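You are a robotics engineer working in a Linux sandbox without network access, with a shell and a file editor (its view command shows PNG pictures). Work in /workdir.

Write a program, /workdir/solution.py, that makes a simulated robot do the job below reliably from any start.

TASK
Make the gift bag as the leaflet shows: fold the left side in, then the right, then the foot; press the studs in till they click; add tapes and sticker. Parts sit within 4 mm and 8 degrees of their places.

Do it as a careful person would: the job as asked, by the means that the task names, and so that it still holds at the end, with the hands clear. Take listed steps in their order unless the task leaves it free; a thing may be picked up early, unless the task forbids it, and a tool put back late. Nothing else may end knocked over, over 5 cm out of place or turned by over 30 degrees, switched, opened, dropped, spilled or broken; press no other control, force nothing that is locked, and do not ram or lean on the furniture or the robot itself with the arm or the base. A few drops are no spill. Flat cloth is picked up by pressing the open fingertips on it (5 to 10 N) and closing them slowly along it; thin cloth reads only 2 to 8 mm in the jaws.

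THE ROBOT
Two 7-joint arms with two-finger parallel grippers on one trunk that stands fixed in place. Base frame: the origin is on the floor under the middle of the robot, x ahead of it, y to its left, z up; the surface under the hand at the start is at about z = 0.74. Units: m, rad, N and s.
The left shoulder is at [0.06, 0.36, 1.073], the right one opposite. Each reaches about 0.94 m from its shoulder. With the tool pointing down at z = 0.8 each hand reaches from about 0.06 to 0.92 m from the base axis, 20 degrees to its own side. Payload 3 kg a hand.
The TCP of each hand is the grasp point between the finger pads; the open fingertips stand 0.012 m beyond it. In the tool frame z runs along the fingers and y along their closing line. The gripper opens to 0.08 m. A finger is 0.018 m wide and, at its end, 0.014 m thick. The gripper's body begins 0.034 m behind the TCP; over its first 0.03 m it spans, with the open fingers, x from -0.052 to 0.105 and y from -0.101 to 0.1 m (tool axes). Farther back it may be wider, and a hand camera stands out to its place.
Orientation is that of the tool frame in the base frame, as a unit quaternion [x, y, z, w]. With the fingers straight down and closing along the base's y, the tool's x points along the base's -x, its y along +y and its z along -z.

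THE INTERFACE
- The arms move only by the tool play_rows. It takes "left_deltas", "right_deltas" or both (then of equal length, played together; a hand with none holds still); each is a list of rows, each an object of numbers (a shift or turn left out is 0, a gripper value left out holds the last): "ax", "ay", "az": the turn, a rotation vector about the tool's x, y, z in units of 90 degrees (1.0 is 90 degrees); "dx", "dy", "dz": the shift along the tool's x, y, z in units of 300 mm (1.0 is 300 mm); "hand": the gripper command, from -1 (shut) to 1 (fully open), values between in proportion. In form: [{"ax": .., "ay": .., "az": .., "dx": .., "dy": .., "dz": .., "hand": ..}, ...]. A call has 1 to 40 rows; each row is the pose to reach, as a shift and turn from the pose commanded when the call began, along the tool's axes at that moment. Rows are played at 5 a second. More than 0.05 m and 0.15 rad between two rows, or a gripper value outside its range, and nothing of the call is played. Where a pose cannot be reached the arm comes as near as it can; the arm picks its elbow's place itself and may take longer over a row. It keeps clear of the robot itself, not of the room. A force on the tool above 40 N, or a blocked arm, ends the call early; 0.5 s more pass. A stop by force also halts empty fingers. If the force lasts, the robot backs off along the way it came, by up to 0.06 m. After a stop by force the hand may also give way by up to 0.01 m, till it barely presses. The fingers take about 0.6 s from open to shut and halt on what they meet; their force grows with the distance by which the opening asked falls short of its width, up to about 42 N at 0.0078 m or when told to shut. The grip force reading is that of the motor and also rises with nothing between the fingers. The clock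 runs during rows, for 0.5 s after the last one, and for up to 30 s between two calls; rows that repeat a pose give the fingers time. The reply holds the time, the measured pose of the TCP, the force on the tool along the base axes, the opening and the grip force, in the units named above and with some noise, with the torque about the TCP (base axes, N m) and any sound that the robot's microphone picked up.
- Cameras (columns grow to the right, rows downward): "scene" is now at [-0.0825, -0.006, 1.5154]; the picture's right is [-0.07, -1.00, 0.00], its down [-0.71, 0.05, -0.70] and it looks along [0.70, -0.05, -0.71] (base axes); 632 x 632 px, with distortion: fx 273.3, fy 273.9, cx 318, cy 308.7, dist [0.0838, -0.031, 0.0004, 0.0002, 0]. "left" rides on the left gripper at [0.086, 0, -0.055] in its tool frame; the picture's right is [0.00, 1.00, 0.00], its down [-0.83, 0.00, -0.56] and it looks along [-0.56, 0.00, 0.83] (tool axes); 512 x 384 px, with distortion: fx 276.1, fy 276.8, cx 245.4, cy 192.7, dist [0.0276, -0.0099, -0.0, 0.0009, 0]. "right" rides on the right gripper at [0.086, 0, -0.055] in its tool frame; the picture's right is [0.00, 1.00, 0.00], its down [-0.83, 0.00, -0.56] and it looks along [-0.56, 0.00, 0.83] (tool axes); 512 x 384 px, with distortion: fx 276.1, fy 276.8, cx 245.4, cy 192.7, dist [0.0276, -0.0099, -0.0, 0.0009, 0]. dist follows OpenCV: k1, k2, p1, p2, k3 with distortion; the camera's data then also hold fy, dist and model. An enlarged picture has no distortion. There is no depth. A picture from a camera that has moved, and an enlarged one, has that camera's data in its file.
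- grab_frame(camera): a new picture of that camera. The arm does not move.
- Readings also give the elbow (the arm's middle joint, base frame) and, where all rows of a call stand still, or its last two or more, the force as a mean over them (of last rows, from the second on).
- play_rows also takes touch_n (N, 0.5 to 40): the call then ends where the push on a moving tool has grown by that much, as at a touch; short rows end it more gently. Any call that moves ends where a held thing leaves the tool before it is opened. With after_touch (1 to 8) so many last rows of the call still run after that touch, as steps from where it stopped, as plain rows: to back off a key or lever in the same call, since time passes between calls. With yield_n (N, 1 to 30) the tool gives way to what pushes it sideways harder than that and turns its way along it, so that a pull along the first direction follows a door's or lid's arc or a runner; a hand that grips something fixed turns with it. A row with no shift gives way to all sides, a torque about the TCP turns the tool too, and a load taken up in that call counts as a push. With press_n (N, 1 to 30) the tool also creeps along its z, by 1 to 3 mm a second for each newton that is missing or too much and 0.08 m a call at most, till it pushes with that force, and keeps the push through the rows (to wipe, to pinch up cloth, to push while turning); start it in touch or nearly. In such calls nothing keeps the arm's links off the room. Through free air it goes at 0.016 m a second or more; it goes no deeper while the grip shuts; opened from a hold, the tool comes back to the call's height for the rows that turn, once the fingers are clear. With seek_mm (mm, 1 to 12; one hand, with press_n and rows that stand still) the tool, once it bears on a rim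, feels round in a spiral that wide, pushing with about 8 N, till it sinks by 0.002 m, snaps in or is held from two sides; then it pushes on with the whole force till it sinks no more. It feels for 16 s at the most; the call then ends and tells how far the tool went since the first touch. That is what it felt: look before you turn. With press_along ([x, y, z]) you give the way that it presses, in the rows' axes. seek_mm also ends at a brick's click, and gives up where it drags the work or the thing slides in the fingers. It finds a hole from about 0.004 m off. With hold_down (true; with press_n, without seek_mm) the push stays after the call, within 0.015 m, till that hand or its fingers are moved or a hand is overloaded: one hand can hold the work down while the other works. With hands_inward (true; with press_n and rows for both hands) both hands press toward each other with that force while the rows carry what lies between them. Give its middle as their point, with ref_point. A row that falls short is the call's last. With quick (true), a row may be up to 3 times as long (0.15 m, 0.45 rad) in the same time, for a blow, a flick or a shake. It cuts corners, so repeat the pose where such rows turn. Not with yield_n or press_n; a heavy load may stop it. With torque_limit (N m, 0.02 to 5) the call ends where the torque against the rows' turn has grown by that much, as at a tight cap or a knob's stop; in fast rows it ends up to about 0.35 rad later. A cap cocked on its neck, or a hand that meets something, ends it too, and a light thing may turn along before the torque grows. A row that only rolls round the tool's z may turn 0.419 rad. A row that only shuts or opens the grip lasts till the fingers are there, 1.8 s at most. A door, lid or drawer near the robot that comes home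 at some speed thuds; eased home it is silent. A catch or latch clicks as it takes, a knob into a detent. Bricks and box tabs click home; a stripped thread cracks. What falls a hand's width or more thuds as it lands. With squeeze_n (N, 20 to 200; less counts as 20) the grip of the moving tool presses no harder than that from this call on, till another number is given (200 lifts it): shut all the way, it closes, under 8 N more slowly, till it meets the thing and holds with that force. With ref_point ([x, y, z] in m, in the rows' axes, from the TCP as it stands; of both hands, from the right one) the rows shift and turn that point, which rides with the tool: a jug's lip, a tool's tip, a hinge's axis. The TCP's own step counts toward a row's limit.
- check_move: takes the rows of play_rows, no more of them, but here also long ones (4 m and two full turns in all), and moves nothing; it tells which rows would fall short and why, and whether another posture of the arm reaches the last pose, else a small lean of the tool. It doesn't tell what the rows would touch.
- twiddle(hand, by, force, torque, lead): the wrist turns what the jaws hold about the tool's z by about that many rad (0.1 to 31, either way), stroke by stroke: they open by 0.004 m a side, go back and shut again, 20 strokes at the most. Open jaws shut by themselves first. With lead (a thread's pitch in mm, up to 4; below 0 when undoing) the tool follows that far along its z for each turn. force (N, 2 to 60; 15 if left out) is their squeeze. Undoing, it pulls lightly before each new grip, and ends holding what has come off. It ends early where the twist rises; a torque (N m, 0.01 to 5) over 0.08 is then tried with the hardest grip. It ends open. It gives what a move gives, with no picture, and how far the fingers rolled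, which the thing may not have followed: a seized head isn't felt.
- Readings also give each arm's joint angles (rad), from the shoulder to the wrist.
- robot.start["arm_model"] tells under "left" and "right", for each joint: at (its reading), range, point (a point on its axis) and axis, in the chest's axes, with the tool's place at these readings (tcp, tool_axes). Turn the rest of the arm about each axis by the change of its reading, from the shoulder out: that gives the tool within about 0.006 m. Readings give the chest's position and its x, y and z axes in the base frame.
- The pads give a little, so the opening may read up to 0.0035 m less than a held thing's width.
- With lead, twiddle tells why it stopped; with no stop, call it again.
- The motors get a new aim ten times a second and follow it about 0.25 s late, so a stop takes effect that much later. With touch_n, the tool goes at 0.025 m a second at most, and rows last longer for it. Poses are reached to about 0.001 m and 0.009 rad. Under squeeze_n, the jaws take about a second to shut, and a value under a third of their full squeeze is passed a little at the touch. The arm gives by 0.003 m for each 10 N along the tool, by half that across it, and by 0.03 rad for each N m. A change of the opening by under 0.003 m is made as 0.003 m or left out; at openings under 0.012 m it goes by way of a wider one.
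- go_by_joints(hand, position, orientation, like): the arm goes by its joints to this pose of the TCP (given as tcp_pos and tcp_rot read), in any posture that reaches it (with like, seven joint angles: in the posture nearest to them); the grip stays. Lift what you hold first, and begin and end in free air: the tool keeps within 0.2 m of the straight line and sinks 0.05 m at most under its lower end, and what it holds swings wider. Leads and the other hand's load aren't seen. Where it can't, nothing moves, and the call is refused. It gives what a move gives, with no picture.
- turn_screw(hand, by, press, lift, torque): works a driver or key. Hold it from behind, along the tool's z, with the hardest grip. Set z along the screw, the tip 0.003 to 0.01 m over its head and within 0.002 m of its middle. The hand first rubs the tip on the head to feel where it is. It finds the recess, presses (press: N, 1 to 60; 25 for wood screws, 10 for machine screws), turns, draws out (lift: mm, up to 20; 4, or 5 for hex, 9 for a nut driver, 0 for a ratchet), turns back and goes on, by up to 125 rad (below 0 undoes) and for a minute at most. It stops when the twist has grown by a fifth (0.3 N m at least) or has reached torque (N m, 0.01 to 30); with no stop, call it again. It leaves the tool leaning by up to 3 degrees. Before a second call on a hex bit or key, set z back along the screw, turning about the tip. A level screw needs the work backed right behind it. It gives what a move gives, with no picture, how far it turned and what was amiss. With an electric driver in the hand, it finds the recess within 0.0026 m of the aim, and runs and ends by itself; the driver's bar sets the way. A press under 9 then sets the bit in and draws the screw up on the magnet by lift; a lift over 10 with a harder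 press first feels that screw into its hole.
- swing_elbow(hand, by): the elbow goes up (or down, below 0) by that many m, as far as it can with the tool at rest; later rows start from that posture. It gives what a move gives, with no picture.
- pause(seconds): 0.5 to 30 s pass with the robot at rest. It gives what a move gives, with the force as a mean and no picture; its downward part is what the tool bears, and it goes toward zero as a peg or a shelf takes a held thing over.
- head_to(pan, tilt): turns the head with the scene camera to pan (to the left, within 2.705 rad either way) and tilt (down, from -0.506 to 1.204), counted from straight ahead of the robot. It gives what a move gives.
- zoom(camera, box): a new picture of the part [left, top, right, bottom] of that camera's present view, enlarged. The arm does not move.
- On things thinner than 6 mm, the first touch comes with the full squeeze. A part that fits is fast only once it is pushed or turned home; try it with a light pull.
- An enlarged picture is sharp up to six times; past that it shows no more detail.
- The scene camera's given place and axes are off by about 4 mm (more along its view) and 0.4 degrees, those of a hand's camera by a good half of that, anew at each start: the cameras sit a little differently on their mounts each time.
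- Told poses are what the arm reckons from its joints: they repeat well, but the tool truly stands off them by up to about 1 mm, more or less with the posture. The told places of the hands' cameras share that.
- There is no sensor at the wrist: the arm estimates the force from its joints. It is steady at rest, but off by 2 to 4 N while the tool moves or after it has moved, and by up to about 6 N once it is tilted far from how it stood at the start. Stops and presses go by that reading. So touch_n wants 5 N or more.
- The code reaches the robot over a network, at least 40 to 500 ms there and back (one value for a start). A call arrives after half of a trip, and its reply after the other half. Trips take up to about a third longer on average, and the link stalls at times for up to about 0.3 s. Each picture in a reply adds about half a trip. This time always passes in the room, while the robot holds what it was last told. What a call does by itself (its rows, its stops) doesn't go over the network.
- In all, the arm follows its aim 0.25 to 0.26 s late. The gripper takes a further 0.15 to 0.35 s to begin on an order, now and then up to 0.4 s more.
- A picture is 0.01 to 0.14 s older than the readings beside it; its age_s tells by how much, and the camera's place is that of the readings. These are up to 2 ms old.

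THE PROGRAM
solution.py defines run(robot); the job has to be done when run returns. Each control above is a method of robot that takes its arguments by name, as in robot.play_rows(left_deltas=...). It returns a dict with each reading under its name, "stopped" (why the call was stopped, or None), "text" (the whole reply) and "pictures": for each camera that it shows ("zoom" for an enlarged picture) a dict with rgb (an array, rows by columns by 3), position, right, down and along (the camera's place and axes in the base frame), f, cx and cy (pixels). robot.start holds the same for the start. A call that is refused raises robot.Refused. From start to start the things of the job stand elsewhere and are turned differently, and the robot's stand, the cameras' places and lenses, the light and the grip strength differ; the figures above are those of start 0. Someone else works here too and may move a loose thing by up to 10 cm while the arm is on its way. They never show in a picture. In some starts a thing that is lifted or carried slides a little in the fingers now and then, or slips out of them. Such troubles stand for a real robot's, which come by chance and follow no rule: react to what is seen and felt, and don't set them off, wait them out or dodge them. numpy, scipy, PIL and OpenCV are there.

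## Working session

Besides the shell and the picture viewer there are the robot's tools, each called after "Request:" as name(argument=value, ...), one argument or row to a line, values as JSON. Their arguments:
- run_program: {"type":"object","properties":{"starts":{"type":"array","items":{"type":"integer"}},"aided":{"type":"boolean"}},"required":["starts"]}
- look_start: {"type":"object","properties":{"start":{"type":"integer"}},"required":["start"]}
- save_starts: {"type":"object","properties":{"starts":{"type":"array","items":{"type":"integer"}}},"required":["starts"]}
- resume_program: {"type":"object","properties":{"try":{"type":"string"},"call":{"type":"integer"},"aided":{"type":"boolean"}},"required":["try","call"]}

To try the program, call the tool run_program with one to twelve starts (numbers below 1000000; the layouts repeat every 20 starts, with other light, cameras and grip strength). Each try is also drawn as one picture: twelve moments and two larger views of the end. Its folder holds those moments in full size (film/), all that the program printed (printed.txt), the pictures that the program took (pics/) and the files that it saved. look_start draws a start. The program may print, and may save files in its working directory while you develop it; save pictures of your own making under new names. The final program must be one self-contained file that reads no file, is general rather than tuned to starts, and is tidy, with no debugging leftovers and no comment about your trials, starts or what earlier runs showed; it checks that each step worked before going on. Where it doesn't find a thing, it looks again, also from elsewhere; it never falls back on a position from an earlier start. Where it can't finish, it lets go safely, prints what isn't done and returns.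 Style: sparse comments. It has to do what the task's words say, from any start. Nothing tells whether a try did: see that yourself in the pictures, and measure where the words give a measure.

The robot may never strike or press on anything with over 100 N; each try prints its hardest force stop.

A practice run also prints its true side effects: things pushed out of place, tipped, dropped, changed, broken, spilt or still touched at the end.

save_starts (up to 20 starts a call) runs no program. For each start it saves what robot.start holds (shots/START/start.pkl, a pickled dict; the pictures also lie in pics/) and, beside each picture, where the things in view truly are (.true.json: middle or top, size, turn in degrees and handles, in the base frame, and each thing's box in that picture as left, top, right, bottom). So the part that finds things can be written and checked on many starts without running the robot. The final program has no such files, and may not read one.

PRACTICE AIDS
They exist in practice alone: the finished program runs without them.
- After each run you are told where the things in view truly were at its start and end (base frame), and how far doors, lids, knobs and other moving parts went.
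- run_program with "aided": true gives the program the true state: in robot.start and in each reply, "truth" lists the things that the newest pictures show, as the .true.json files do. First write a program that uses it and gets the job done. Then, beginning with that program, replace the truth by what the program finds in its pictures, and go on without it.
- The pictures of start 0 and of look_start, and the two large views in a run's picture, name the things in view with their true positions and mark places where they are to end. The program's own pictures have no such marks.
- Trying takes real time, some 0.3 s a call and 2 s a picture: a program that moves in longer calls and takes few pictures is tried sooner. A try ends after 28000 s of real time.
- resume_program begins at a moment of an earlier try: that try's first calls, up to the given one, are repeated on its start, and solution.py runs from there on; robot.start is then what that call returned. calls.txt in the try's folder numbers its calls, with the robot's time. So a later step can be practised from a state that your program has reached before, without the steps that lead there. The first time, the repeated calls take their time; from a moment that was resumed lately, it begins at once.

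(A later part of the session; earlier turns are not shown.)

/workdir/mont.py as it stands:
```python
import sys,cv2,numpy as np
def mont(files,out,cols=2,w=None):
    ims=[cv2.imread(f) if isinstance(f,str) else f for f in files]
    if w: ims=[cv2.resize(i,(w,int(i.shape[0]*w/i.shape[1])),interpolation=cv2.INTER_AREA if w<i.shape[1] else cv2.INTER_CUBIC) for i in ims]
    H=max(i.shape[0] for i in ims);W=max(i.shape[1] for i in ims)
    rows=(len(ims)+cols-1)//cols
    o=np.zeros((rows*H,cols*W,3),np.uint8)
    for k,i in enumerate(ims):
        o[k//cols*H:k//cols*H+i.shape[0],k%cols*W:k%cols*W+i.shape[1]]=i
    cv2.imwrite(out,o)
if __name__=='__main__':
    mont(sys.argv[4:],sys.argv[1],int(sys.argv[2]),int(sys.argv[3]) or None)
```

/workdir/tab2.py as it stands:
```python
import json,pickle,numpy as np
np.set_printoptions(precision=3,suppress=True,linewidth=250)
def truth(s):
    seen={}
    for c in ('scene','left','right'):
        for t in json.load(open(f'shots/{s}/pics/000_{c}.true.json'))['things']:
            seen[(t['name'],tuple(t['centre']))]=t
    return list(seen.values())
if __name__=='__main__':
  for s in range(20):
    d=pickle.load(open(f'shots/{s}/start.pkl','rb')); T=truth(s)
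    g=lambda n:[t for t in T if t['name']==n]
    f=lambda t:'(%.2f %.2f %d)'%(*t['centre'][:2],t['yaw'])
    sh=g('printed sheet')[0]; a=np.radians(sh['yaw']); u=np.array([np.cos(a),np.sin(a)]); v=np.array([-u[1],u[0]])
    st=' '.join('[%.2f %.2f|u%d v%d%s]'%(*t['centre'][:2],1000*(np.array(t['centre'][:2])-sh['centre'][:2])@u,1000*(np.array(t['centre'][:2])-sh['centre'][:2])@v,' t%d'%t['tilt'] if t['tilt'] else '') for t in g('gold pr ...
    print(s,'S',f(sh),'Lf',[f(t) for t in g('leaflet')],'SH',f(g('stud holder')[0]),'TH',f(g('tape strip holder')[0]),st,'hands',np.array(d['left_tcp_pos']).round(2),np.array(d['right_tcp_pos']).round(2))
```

Request:
run_program(
  starts=[20,21,22,23,24,25,26,27,28,29],
  aided=true,
)

```text
start 20: the program crashed; ended at 9 s after 8 calls; force stops 0; side effects: none; picture: runs/019_start20/film.png
truly, at the start (base frame, m): printed sheet middle [0.708, 0.084, 0.74], turned -99.0 degrees; white tape strip middle [0.639, -0.302, 0.785], turned -66.0 degrees; white tape strip middle [0.694, -0.278, 0.785], turned -66.0 degrees; purple sticker middle [0.753, -0.25, 0.786], turned -66.0 degrees; gold press stud middle [0.689, 0.266, 0.747], turned 38.0 degrees; gold press stud middle [0.815, 0.303, 0.747], turned 67.0 degrees; gold press stud middle [0.645, 0.16, 0.748], turned -151.0 degrees; stud holder middle [0.718, 0.34, 0.748], turned -90.0 degrees; printed sheet left flap middle [0.728, 0.206, 0.756], turned to 19.7 degrees (shut 180.0, open 0.0); printed sheet foot flap middle [0.581, 0.104, 0.751], turned to 32.0 degrees (shut 180.0, open 0.0); tape strip holder middle [0.707, -0.294, 0.762], turned -66.0 degrees; printed sheet right flap middle [0.69, -0.039, 0.756], turned to 19.7 degrees (shut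 180.0, open 0.0)
truly, at the end (base frame, m): printed sheet middle [0.708, 0.084, 0.74], turned -99.0 degrees; white tape strip middle [0.639, -0.302, 0.785], turned -66.0 degrees; white tape strip middle [0.694, -0.278, 0.785], turned -66.0 degrees; purple sticker middle [0.753, -0.25, 0.786], turned -66.0 degrees; gold press stud middle [0.689, 0.266, 0.747], turned 38.0 degrees; gold press stud middle [0.815, 0.303, 0.747], turned 67.0 degrees; gold press stud middle [0.645, 0.16, 0.748], turned -151.0 degrees; bagged purple dress middle [0.304, -0.764, 0.845], turned 90.0 degrees
truly, parts that move: printed sheet left flap turns from 180 (shut) to 0 (open) degrees: 19.7 at the start, 19.7 to 19.7 on the way, 19.7 at the end; printed sheet foot flap turns from 180 (shut) to 0 (open) degrees: 32 at the start, 32 to 32 on the way, 32 at the end; printed sheet right flap turns from 180 (shut) to 0 (open) degrees: 19.7 at the start, 19.7 to 19.7 on the way, 19.7 at the end
Traceback (most recent call last):
  File "solution.py", line 109, in run
    th=things(r,'tape strip holder')[0]
       ~~~~~~~~~~~~~~~~~~~~~~~~~~~~~^^^
IndexError: list index out of range

start 21: the program ran to its end; ended at 45 s after 24 calls; force stops 0; side effects: none; picture: runs/019_start21/film.png
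truly, at the start (base frame, m): printed sheet middle [0.478, -0.086, 0.74], turned -92.0 degrees; white tape strip middle [0.453, -0.358, 0.785], turned -90.0 degrees; white tape strip middle [0.513, -0.357, 0.785], turned -90.0 degrees; purple sticker middle [0.578, -0.355, 0.786], turned -90.0 degrees; gold press stud middle [0.383, 0.183, 0.747], turned -115.0 degrees; gold press stud middle [0.465, -0.026, 0.748], turned 18.0 degrees; gold press stud middle [0.351, 0.065, 0.747], turned -162.0 degrees; tape strip holder middle [0.518, -0.377, 0.762], turned -90.0 degrees; printed sheet left flap middle [0.484, 0.037, 0.756], turned to 19.7 degrees (shut 180.0, open 0.0); stud holder middle [0.468, 0.19, 0.748], turned -90.0 degrees; printed sheet right flap middle [0.475, -0.21, 0.756], turned to 19.7 degrees (shut 180.0, open 0.0); leaflet middle [0.723, -0.071, 0.873], turned -90.0 degrees; printed sheet foot flap middle [0.35, -0.082, 0.751], turned to 32.0 degrees (shut 180.0, open 0.0)
truly, at the end (base frame, m): printed sheet middle [0.478, -0.086, 0.74], turned -92.0 degrees; white tape strip middle [0.453, -0.358, 0.785], turned -90.0 degrees; white tape strip middle [0.513, -0.357, 0.785], turned -90.0 degrees; purple sticker middle [0.578, -0.355, 0.786], turned -90.0 degrees; gold press stud middle [0.383, 0.183, 0.747], turned -115.0 degrees; gold press stud middle [0.465, -0.026, 0.748], turned 18.0 degrees; gold press stud middle [0.351, 0.065, 0.747], turned -162.0 degrees; tape strip holder middle [0.518, -0.377, 0.762], turned -90.0 degrees; printed sheet right flap middle [0.475, -0.21, 0.756], turned to 19.7 degrees (shut 180.0, open 0.0)
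truly, parts that move: printed sheet left flap turns from 180 (shut) to 0 (open) degrees: 19.7 at the start, 19.7 to 19.7 on the way, 19.7 at the end; printed sheet right flap turns from 180 (shut) to 0 (open) degrees: 19.7 at the start, 19.7 to 19.7 on the way, 19.7 at the end; printed sheet foot flap turns from 180 (shut) to 0 (open) degrees: 32 at the start, 32 to 32 on the way, 32 at the end
studs [((0.383, 0.183, 0.747), 0), ((0.465, -0.026, 0.748), 0), ((0.351, 0.065, 0.747), 0)]

start 22: the program ran to its end; ended at 49 s after 24 calls; force stops 0; side effects: none; picture: runs/019_start22/film.png
truly, at the start (base frame, m): printed sheet middle [0.427, -0.11, 0.74], turned -109.0 degrees; white tape strip middle [0.34, -0.448, 0.785], turned -74.0 degrees; white tape strip middle [0.398, -0.432, 0.785], turned -74.0 degrees; purple sticker middle [0.46, -0.412, 0.786], turned -74.0 degrees; gold press stud middle [0.49, 0.142, 0.747], turned -99.0 degrees; gold press stud middle [0.439, -0.093, 0.748], turned 32.0 degrees; gold press stud middle [0.521, -0.063, 0.748], turned -70.0 degrees; printed sheet left flap middle [0.468, 0.007, 0.756], turned to 19.5 degrees (shut 180.0, open 0.0); leaflet middle [0.685, -0.097, 0.873], turned -92.0 degrees; tape strip holder middle [0.408, -0.449, 0.762], turned -74.0 degrees; stud holder middle [0.418, 0.19, 0.748], turned -90.0 degrees; printed sheet foot flap middle [0.306, -0.068, 0.751], turned to 32.0 degrees (shut 180.0, open 0.0); printed sheet right flap middle [0.388, -0.227, 0.756], turned to 19.5 degrees (shut 180.0, open 0.0)
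truly, at the end (base frame, m): printed sheet middle [0.427, -0.11, 0.74], turned -109.0 degrees; white tape strip middle [0.34, -0.448, 0.785], turned -74.0 degrees; white tape strip middle [0.398, -0.432, 0.785], turned -74.0 degrees; purple sticker middle [0.46, -0.412, 0.786], turned -74.0 degrees; gold press stud middle [0.49, 0.142, 0.747], turned -99.0 degrees; gold press stud middle [0.439, -0.093, 0.748], turned 32.0 degrees; gold press stud middle [0.521, -0.063, 0.748], turned -70.0 degrees; tape strip holder middle [0.408, -0.449, 0.762], turned -74.0 degrees; printed sheet right flap middle [0.388, -0.227, 0.756], turned to 19.5 degrees (shut 180.0, open 0.0); box lid middle [0.58, 0.82, 0.897], turned -90.0 degrees
truly, parts that move: printed sheet left flap turns from 180 (shut) to 0 (open) degrees: 19.5 at the start, 19.5 to 19.5 on the way, 19.5 at the end; printed sheet foot flap turns from 180 (shut) to 0 (open) degrees: 32 at the start, 32 to 32 on the way, 32 at the end; printed sheet right flap turns from 180 (shut) to 0 (open) degrees: 19.5 at the start, 19.5 to 19.5 on the way, 19.5 at the end
studs [((0.49, 0.142, 0.747), 0), ((0.439, -0.093, 0.748), 0), ((0.521, -0.063, 0.748), 0)]

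start 23: the program ran to its end; ended at 42 s after 24 calls; force stops 0; side effects: none; picture: runs/019_start23/film.png
truly, at the start (base frame, m): printed sheet middle [0.49, 0.015, 0.74], turned -109.0 degrees; white tape strip middle [0.368, -0.167, 0.785], turned -102.0 degrees; white tape strip middle [0.426, -0.18, 0.785], turned -102.0 degrees; purple sticker middle [0.49, -0.191, 0.786], turned -102.0 degrees; gold press stud middle [0.315, 0.262, 0.747], turned 33.0 degrees; gold press stud middle [0.36, 0.357, 0.747], turned 167.0 degrees; gold press stud middle [0.327, 0.165, 0.747], turned 81.0 degrees; stud holder middle [0.468, 0.29, 0.748], turned -90.0 degrees; printed sheet left flap middle [0.532, 0.131, 0.756], turned to 19.7 degrees (shut 180.0, open 0.0); printed sheet right flap middle [0.45, -0.102, 0.756], turned to 19.7 degrees (shut 180.0, open 0.0); tape strip holder middle [0.427, -0.2, 0.762], turned -102.0 degrees; leaflet middle [0.736, 0.011, 0.873], turned -90.0 degrees; printed sheet foot flap middle [0.369, 0.058, 0.751], turned to 32.0 degrees (shut 180.0, open 0.0)
truly, at the end (base frame, m): printed sheet middle [0.49, 0.015, 0.74], turned -109.0 degrees; white tape strip middle [0.368, -0.167, 0.785], turned -102.0 degrees; white tape strip middle [0.426, -0.18, 0.785], turned -102.0 degrees; purple sticker middle [0.49, -0.191, 0.786], turned -102.0 degrees; gold press stud middle [0.315, 0.262, 0.747], turned 33.0 degrees; gold press stud middle [0.36, 0.357, 0.747], turned 167.0 degrees; gold press stud middle [0.327, 0.165, 0.747], turned 81.0 degrees; stud holder middle [0.468, 0.29, 0.748], turned -90.0 degrees; tape strip holder middle [0.427, -0.2, 0.762], turned -102.0 degrees
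truly, parts that move: printed sheet left flap turns from 180 (shut) to 0 (open) degrees: 19.7 at the start, 19.7 to 19.7 on the way, 19.7 at the end; printed sheet right flap turns from 180 (shut) to 0 (open) degrees: 19.7 at the start, 19.7 to 19.7 on the way, 19.7 at the end; printed sheet foot flap turns from 180 (shut) to 0 (open) degrees: 32 at the start, 32 to 32 on the way, 32 at the end
studs [((0.315, 0.262, 0.747), 0), ((0.36, 0.357, 0.747), 0), ((0.327, 0.165, 0.747), 0)]

start 24: the program ran to its end; ended at 47 s after 24 calls; force stops 0; side effects: none; picture: runs/019_start24/film.png
truly, at the start (base frame, m): printed sheet middle [0.562, 0.043, 0.74], turned -88.0 degrees; white tape strip middle [0.464, -0.299, 0.785], turned -120.0 degrees; white tape strip middle [0.516, -0.329, 0.785], turned -120.0 degrees; purple sticker middle [0.573, -0.36, 0.786], turned -120.0 degrees; gold press stud middle [0.484, 0.315, 0.747], turned 121.0 degrees; gold press stud middle [0.643, 0.352, 0.747], turned 152.0 degrees; gold press stud middle [0.661, 0.234, 0.747], turned -44.0 degrees; stud holder middle [0.568, 0.29, 0.748], turned -90.0 degrees; printed sheet left flap middle [0.559, 0.166, 0.756], turned to 19.7 degrees (shut 180.0, open 0.0); tape strip holder middle [0.51, -0.349, 0.762], turned -120.0 degrees; printed sheet right flap middle [0.569, -0.081, 0.756], turned to 19.7 degrees (shut 180.0, open 0.0); printed sheet foot flap middle [0.435, 0.037, 0.751], turned to 32.0 degrees (shut 180.0, open 0.0); leaflet middle [0.826, -0.002, 0.873], turned -90.0 degrees
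truly, at the end (base frame, m): printed sheet middle [0.562, 0.043, 0.74], turned -88.0 degrees; white tape strip middle [0.464, -0.299, 0.785], turned -120.0 degrees; white tape strip middle [0.516, -0.329, 0.785], turned -120.0 degrees; purple sticker middle [0.573, -0.36, 0.786], turned -120.0 degrees; gold press stud middle [0.484, 0.315, 0.747], turned 121.0 degrees; gold press stud middle [0.643, 0.352, 0.747], turned 152.0 degrees; gold press stud middle [0.661, 0.234, 0.747], turned -44.0 degrees; tape strip holder middle [0.51, -0.349, 0.762], turned -120.0 degrees; stud holder middle [0.568, 0.29, 0.748], turned -90.0 degrees
truly, parts that move: printed sheet left flap turns from 180 (shut) to 0 (open) degrees: 19.7 at the start, 19.7 to 19.7 on the way, 19.7 at the end; printed sheet right flap turns from 180 (shut) to 0 (open) degrees: 19.7 at the start, 19.7 to 19.7 on the way, 19.7 at the end; printed sheet foot flap turns from 180 (shut) to 0 (open) degrees: 32 at the start, 32 to 32 on the way, 32 at the end
studs [((0.484, 0.315, 0.747), 0), ((0.643, 0.352, 0.747), 0), ((0.661, 0.234, 0.747), 0)]

start 25: the program ran to its end; ended at 53 s after 24 calls; force stops 0; side effects: none; picture: runs/019_start25/film.png
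truly, at the start (base frame, m): printed sheet middle [0.414, 0.028, 0.74], turned -110.0 degrees; white tape strip middle [0.368, -0.285, 0.785], turned -121.0 degrees; white tape strip middle [0.42, -0.316, 0.785], turned -121.0 degrees; purple sticker middle [0.477, -0.348, 0.786], turned -121.0 degrees; gold press stud middle [0.486, 0.223, 0.747], turned -7.0 degrees; leaflet middle [0.681, 0.124, 0.873], turned -92.0 degrees; printed sheet left flap middle [0.458, 0.143, 0.756], turned to 19.7 degrees (shut 180.0, open 0.0); stud holder middle [0.418, 0.29, 0.748], turned -90.0 degrees; tape strip holder middle [0.414, -0.336, 0.762], turned -121.0 degrees; printed sheet right flap middle [0.373, -0.089, 0.756], turned to 19.7 degrees (shut 180.0, open 0.0); printed sheet foot flap middle [0.294, 0.072, 0.751], turned to 32.0 degrees (shut 180.0, open 0.0)
truly, at the end (base frame, m): printed sheet middle [0.414, 0.028, 0.74], turned -110.0 degrees; white tape strip middle [0.368, -0.285, 0.785], turned -121.0 degrees; white tape strip middle [0.42, -0.316, 0.785], turned -121.0 degrees; purple sticker middle [0.477, -0.348, 0.786], turned -121.0 degrees; gold press stud middle [0.486, 0.223, 0.747], turned -7.0 degrees; gold press stud middle [0.314, 0.187, 0.747], turned -20.0 degrees; gold press stud middle [0.348, 0.225, 0.747], turned 177.0 degrees; tape strip holder middle [0.414, -0.336, 0.762], turned -121.0 degrees; stud holder middle [0.418, 0.29, 0.748], turned -90.0 degrees
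truly, parts that move: printed sheet left flap turns from 180 (shut) to 0 (open) degrees: 19.7 at the start, 19.7 to 19.7 on the way, 19.7 at the end; printed sheet right flap turns from 180 (shut) to 0 (open) degrees: 19.7 at the start, 19.7 to 19.7 on the way, 19.7 at the end; printed sheet foot flap turns from 180 (shut) to 0 (open) degrees: 32 at the start, 32 to 32 on the way, 32 at the end
studs [((0.486, 0.223, 0.747), 0), ((0.314, 0.187, 0.747), 0), ((0.348, 0.225, 0.747), 0)]

start 26: the program ran to its end; ended at 46 s after 24 calls; force stops 0; side effects: none; picture: runs/019_start26/film.png
truly, at the start (base frame, m): printed sheet middle [0.457, -0.036, 0.74], turned -64.0 degrees; white tape strip middle [0.488, -0.333, 0.785], turned -124.0 degrees; white tape strip middle [0.538, -0.367, 0.785], turned -124.0 degrees; purple sticker middle [0.592, -0.402, 0.786], turned -124.0 degrees; gold press stud middle [0.593, 0.283, 0.747], turned -99.0 degrees; tape strip holder middle [0.531, -0.386, 0.762], turned -124.0 degrees; stud holder middle [0.468, 0.24, 0.748], turned -90.0 degrees; leaflet middle [0.73, -0.039, 0.873], turned -89.0 degrees; printed sheet right flap middle [0.512, -0.147, 0.756], turned to 19.7 degrees (shut 180.0, open 0.0); printed sheet left flap middle [0.404, 0.075, 0.756], turned to 19.7 degrees (shut 180.0, open 0.0)
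truly, at the end (base frame, m): printed sheet middle [0.457, -0.036, 0.74], turned -64.0 degrees; white tape strip middle [0.488, -0.333, 0.785], turned -124.0 degrees; white tape strip middle [0.538, -0.367, 0.785], turned -124.0 degrees; purple sticker middle [0.592, -0.402, 0.786], turned -124.0 degrees; gold press stud middle [0.417, 0.187, 0.747], turned -106.0 degrees; gold press stud middle [0.593, 0.283, 0.747], turned -99.0 degrees; gold press stud middle [0.425, -0.043, 0.748], turned -37.0 degrees; tape strip holder middle [0.531, -0.386, 0.762], turned -124.0 degrees; stud holder middle [0.468, 0.24, 0.748], turned -90.0 degrees
truly, parts that move: printed sheet right flap turns from 180 (shut) to 0 (open) degrees: 19.7 at the start, 19.7 to 19.7 on the way, 19.7 at the end; printed sheet left flap turns from 180 (shut) to 0 (open) degrees: 19.7 at the start, 19.7 to 19.7 on the way, 19.7 at the end; printed sheet foot flap turns from 180 (shut) to 0 (open) degrees: 32 at the start, 32 to 32 on the way, 32 at the end
studs [((0.593, 0.283, 0.747), 0), ((0.417, 0.187, 0.747), 0), ((0.425, -0.043, 0.748), 0)]

start 27: the program ran to its end; ended at 48 s after 24 calls; force stops 0; side effects: none; picture: runs/019_start27/film.png
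truly, at the start (base frame, m): printed sheet middle [0.399, 0.01, 0.74], turned -73.0 degrees; white tape strip middle [0.407, -0.236, 0.785], turned -95.0 degrees; white tape strip middle [0.467, -0.241, 0.785], turned -95.0 degrees; purple sticker middle [0.532, -0.244, 0.786], turned -95.0 degrees; gold press stud middle [0.427, 0.245, 0.747], turned 158.0 degrees; gold press stud middle [0.448, 0.069, 0.748], turned -63.0 degrees; gold press stud middle [0.475, 0.347, 0.747], turned -107.0 degrees; leaflet middle [0.682, 0.01, 0.873], turned -90.0 degrees; stud holder middle [0.418, 0.29, 0.748], turned -90.0 degrees; printed sheet right flap middle [0.437, -0.108, 0.756], turned to 19.7 degrees (shut 180.0, open 0.0); printed sheet left flap middle [0.365, 0.129, 0.756], turned to 19.7 degrees (shut 180.0, open 0.0); tape strip holder middle [0.47, -0.261, 0.762], turned -95.0 degrees; printed sheet foot flap middle [0.277, -0.027, 0.751], turned to 32.0 degrees (shut 180.0, open 0.0)
truly, at the end (base frame, m): printed sheet middle [0.399, 0.01, 0.74], turned -73.0 degrees; white tape strip middle [0.407, -0.236, 0.785], turned -95.0 degrees; white tape strip middle [0.467, -0.241, 0.785], turned -95.0 degrees; purple sticker middle [0.532, -0.244, 0.786], turned -95.0 degrees; gold press stud middle [0.427, 0.245, 0.747], turned 158.0 degrees; gold press stud middle [0.448, 0.069, 0.748], turned -63.0 degrees; gold press stud middle [0.475, 0.347, 0.747], turned -107.0 degrees; stud holder middle [0.418, 0.29, 0.748], turned -90.0 degrees; tape strip holder middle [0.47, -0.261, 0.762], turned -95.0 degrees
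truly, parts that move: printed sheet right flap turns from 180 (shut) to 0 (open) degrees: 19.7 at the start, 19.7 to 19.7 on the way, 19.7 at the end; printed sheet left flap turns from 180 (shut) to 0 (open) degrees: 19.7 at the start, 19.7 to 19.7 on the way, 19.7 at the end; printed sheet foot flap turns from 180 (shut) to 0 (open) degrees: 32 at the start, 32 to 32 on the way, 32 at the end
studs [((0.427, 0.245, 0.747), 0), ((0.448, 0.069, 0.748), 0), ((0.475, 0.347, 0.747), 0)]

start 28: the program ran to its end; ended at 44 s after 24 calls; force stops 0; side effects: none; picture: runs/019_start28/film.png
truly, at the start (base frame, m): printed sheet middle [0.715, 0.027, 0.74], turned 85.0 degrees; white tape strip middle [0.631, -0.319, 0.785], turned -129.0 degrees; white tape strip middle [0.678, -0.357, 0.785], turned -129.0 degrees; purple sticker middle [0.73, -0.396, 0.786], turned -129.0 degrees; gold press stud middle [0.767, 0.328, 0.747], turned -34.0 degrees; gold press stud middle [0.831, 0.284, 0.747], turned 145.0 degrees; gold press stud middle [0.837, 0.244, 0.747], turned 92.0 degrees; printed sheet left flap middle [0.703, -0.096, 0.756], turned to 19.5 degrees (shut 180.0, open 0.0); tape strip holder middle [0.669, -0.376, 0.762], turned -129.0 degrees; stud holder middle [0.718, 0.24, 0.748], turned -90.0 degrees; printed sheet right flap middle [0.725, 0.15, 0.756], turned to 19.5 degrees (shut 180.0, open 0.0); printed sheet foot flap middle [0.843, 0.016, 0.751], turned to 32.0 degrees (shut 180.0, open 0.0)
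truly, at the end (base frame, m): printed sheet middle [0.715, 0.027, 0.74], turned 85.0 degrees; white tape strip middle [0.631, -0.319, 0.785], turned -129.0 degrees; white tape strip middle [0.678, -0.357, 0.785], turned -129.0 degrees; purple sticker middle [0.73, -0.396, 0.786], turned -129.0 degrees; gold press stud middle [0.767, 0.328, 0.747], turned -34.0 degrees; gold press stud middle [0.831, 0.284, 0.747], turned 145.0 degrees; gold press stud middle [0.837, 0.244, 0.747], turned 92.0 degrees; tape strip holder middle [0.669, -0.376, 0.762], turned -129.0 degrees
truly, parts that move: printed sheet left flap turns from 180 (shut) to 0 (open) degrees: 19.5 at the start, 19.5 to 19.5 on the way, 19.5 at the end; printed sheet right flap turns from 180 (shut) to 0 (open) degrees: 19.5 at the start, 19.5 to 19.5 on the way, 19.5 at the end; printed sheet foot flap turns from 180 (shut) to 0 (open) degrees: 32 at the start, 32 to 32 on the way, 32 at the end
studs [((0.767, 0.328, 0.747), 0), ((0.831, 0.284, 0.747), 0), ((0.837, 0.244, 0.747), 0)]

start 29: the program ran to its end; ended at 48 s after 24 calls; force stops 0; side effects: none; picture: runs/019_start29/film.png
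truly, at the start (base frame, m): printed sheet middle [0.415, -0.027, 0.74], turned -89.0 degrees; white tape strip middle [0.445, -0.32, 0.785], turned -104.0 degrees; white tape strip middle [0.504, -0.334, 0.785], turned -104.0 degrees; purple sticker middle [0.567, -0.348, 0.786], turned -104.0 degrees; gold press stud middle [0.459, -0.019, 0.748], turned -160.0 degrees; gold press stud middle [0.46, 0.029, 0.748], turned -147.0 degrees; gold press stud middle [0.331, 0.319, 0.747], turned 147.0 degrees; tape strip holder middle [0.504, -0.355, 0.762], turned -104.0 degrees; printed sheet right flap middle [0.419, -0.151, 0.756], turned to 19.7 degrees (shut 180.0, open 0.0); leaflet middle [0.678, 0.041, 0.873], turned -86.0 degrees; stud holder middle [0.418, 0.29, 0.748], turned -90.0 degrees; printed sheet left flap middle [0.414, 0.096, 0.756], turned to 19.7 degrees (shut 180.0, open 0.0); printed sheet foot flap middle [0.287, -0.03, 0.751], turned to 32.0 degrees (shut 180.0, open 0.0)
truly, at the end (base frame, m): printed sheet middle [0.415, -0.027, 0.74], turned -89.0 degrees; white tape strip middle [0.445, -0.32, 0.785], turned -104.0 degrees; white tape strip middle [0.504, -0.334, 0.785], turned -104.0 degrees; purple sticker middle [0.567, -0.348, 0.786], turned -104.0 degrees; gold press stud middle [0.459, -0.019, 0.748], turned -160.0 degrees; gold press stud middle [0.46, 0.029, 0.748], turned -147.0 degrees; gold press stud middle [0.331, 0.319, 0.747], turned 147.0 degrees; tape strip holder middle [0.504, -0.355, 0.762], turned -104.0 degrees; stud holder middle [0.418, 0.29, 0.748], turned -90.0 degrees
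truly, parts that move: printed sheet right flap turns from 180 (shut) to 0 (open) degrees: 19.7 at the start, 19.7 to 19.7 on the way, 19.7 at the end; printed sheet left flap turns from 180 (shut) to 0 (open) degrees: 19.7 at the start, 19.7 to 19.7 on the way, 19.7 at the end; printed sheet foot flap turns from 180 (shut) to 0 (open) degrees: 32 at the start, 32 to 32 on the way, 32 at the end
studs [((0.459, -0.019, 0.748), 0), ((0.46, 0.029, 0.748), 0), ((0.331, 0.319, 0.747), 0)]
```

```bash
cd /workdir
ls runs/019_start21/pics; cat runs/019_start21/calls.txt | cut -c1-150 | head -12; python3 mont.py /tmp/a.png 3 632 $(for s in 21 22 23 24 25 26 27 28 29; do ls runs/019_start$s/pics/*zoom.png | sed -n 2p; done)
```

```text
000_left.json
000_left.png
000_right.json
000_right.png
000_scene.json
000_scene.png
005_scene.json
005_scene.png
006_zoom.json
006_zoom.png
007_zoom.json
007_zoom.png
008_zoom.json
008_zoom.png
009_zoom.json
009_zoom.png
012_left.json
012_left.png
014_left.json
014_left.png
017_left.json
017_left.png
021_right.json
021_right.png
024_right.json
024_right.png
026_right.json
026_right.png
029_right.json
029_right.png
1 2.8 s play_rows
2 5.2 s play_rows
3 6.4 s head_to
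4 6.5 s grab_frame
5 6.7 s zoom
6 6.9 s zoom
7 7.1 s zoom
8 7.3 s zoom
9 11.6 s play_rows
10 11.8 s grab_frame
11 14.6 s play_rows
12 14.7 s grab_frame
```

View /tmp/a.png

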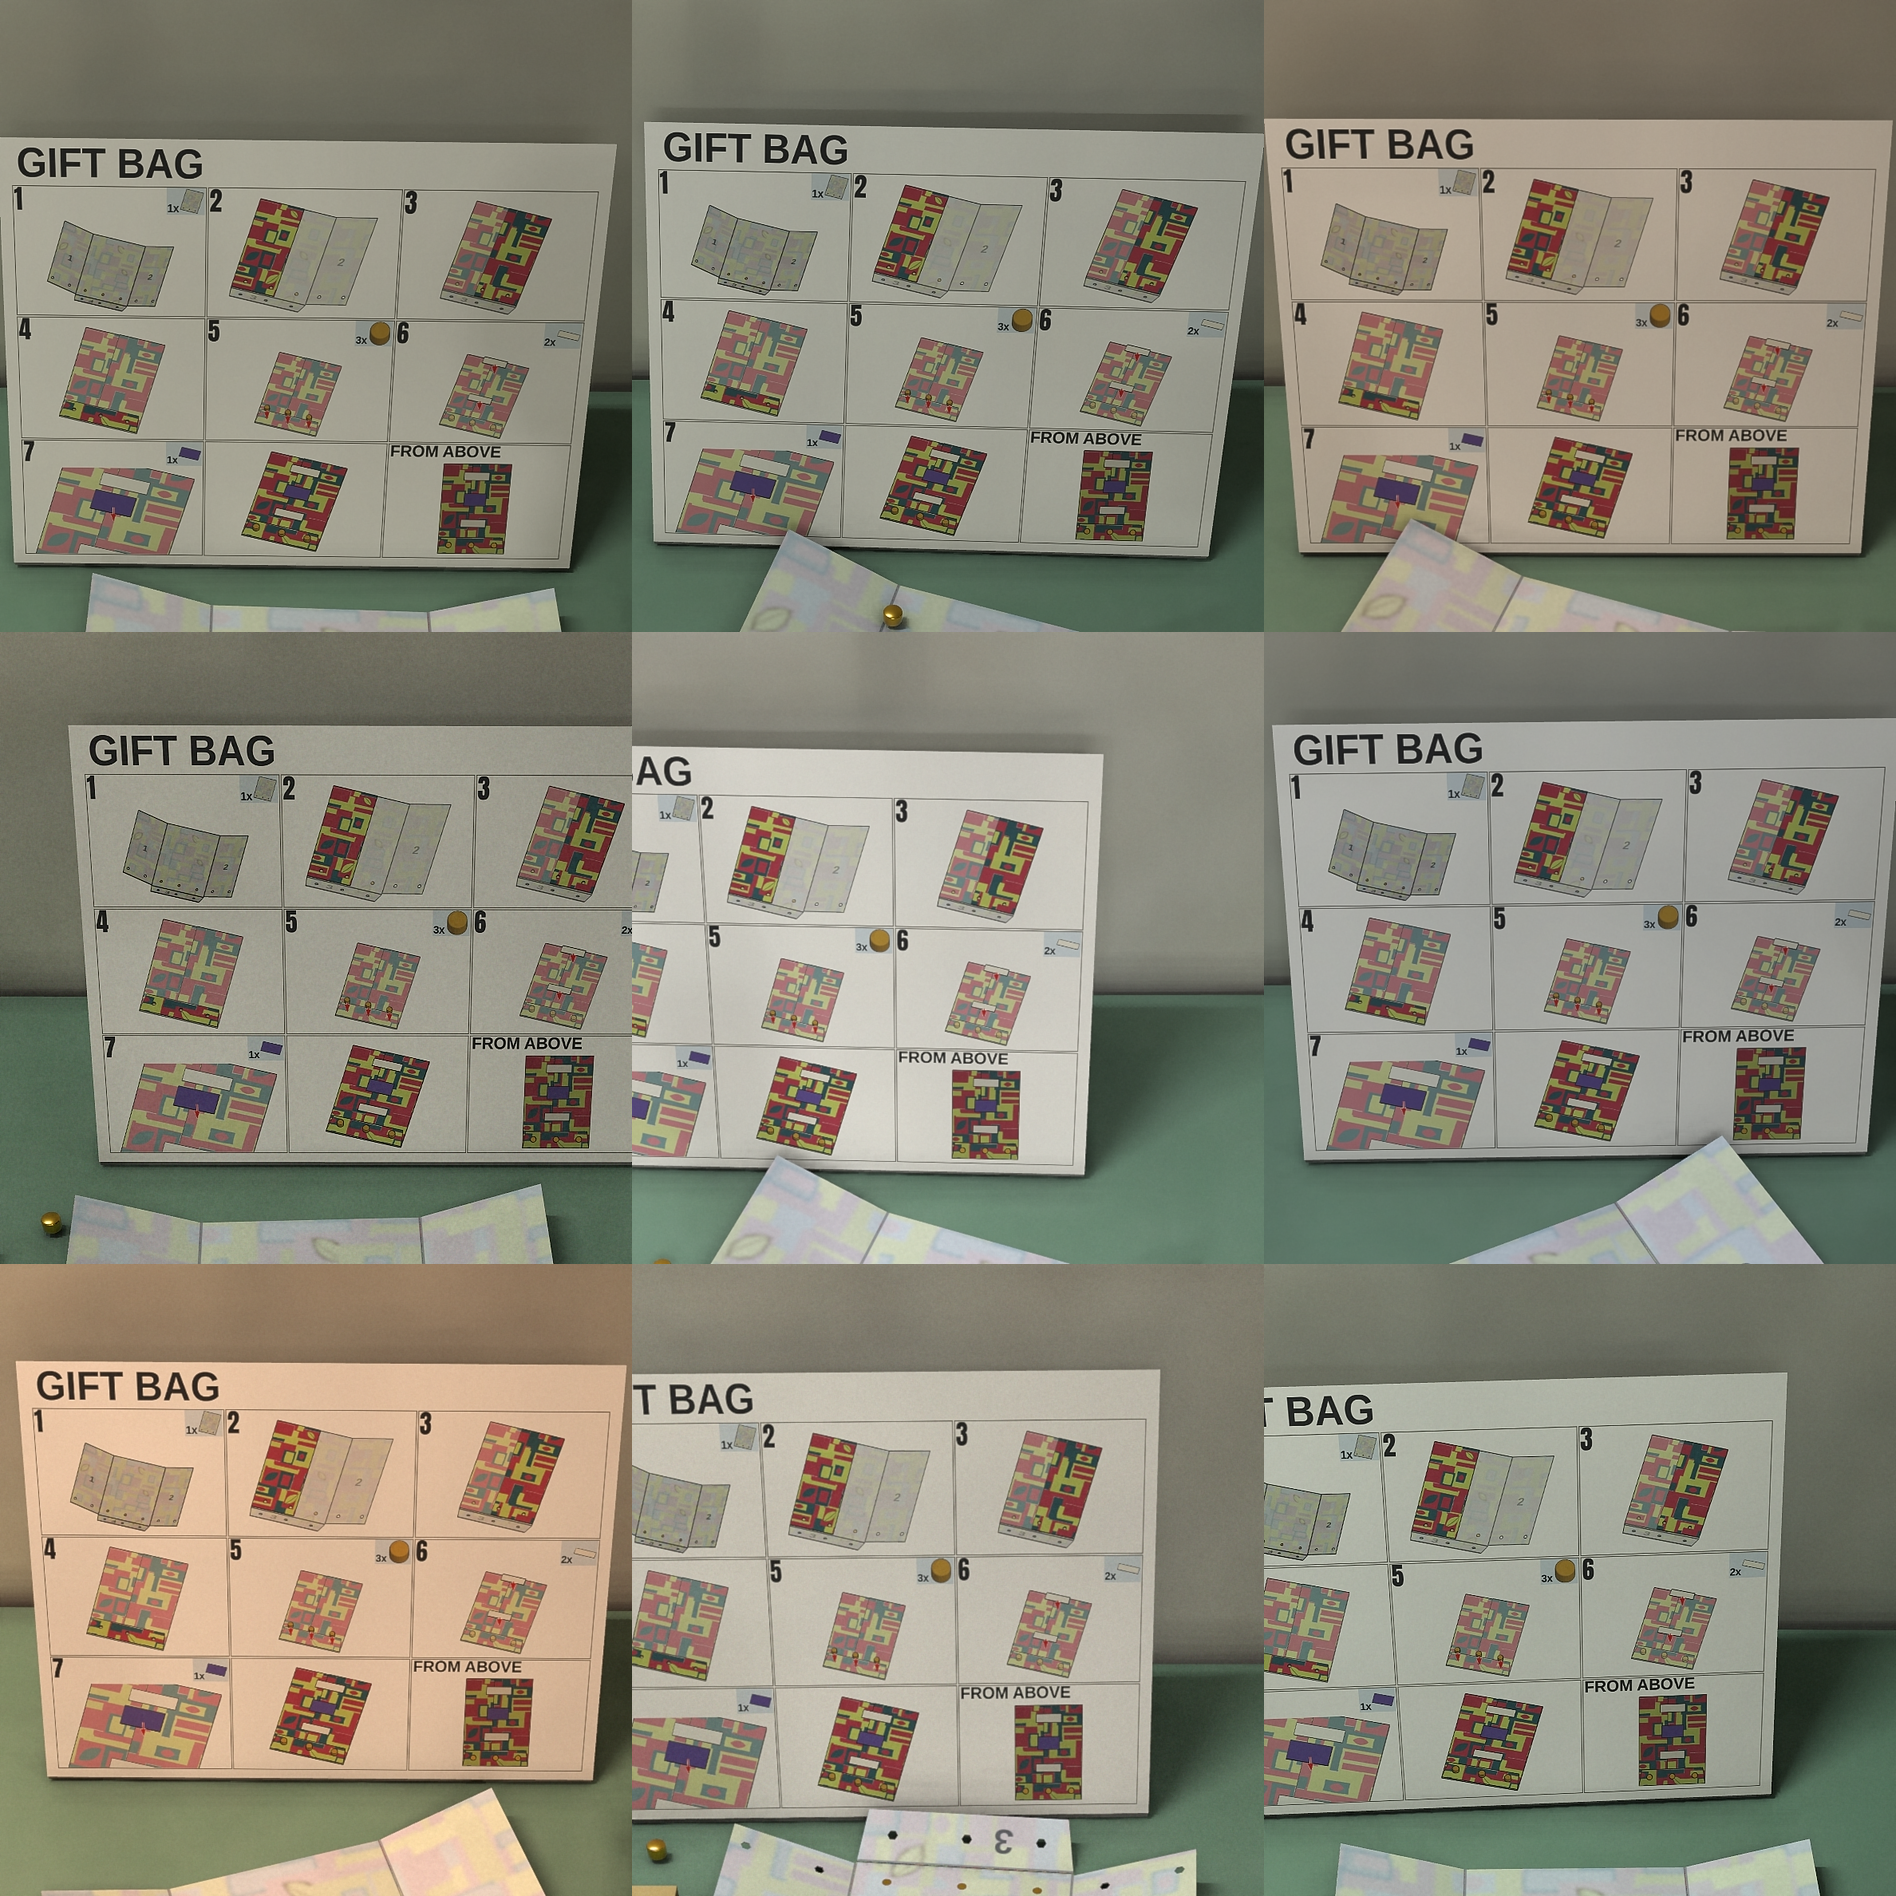

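```bash
cd /workdir; python3 mont.py /tmp/a.png 3 632 $(for s in 20 22 23 25 27 28; do ls runs/019_start$s/pics/*zoom.png | sed -n 1p; done); python3 mont.py /tmp/b.png 4 512 $(for s in 22 27; do ls runs/019_start$s/pics/0[123]*.png; echo runs/019_start$s/pics/000_left.png; done)
```

```text
(no output)
```

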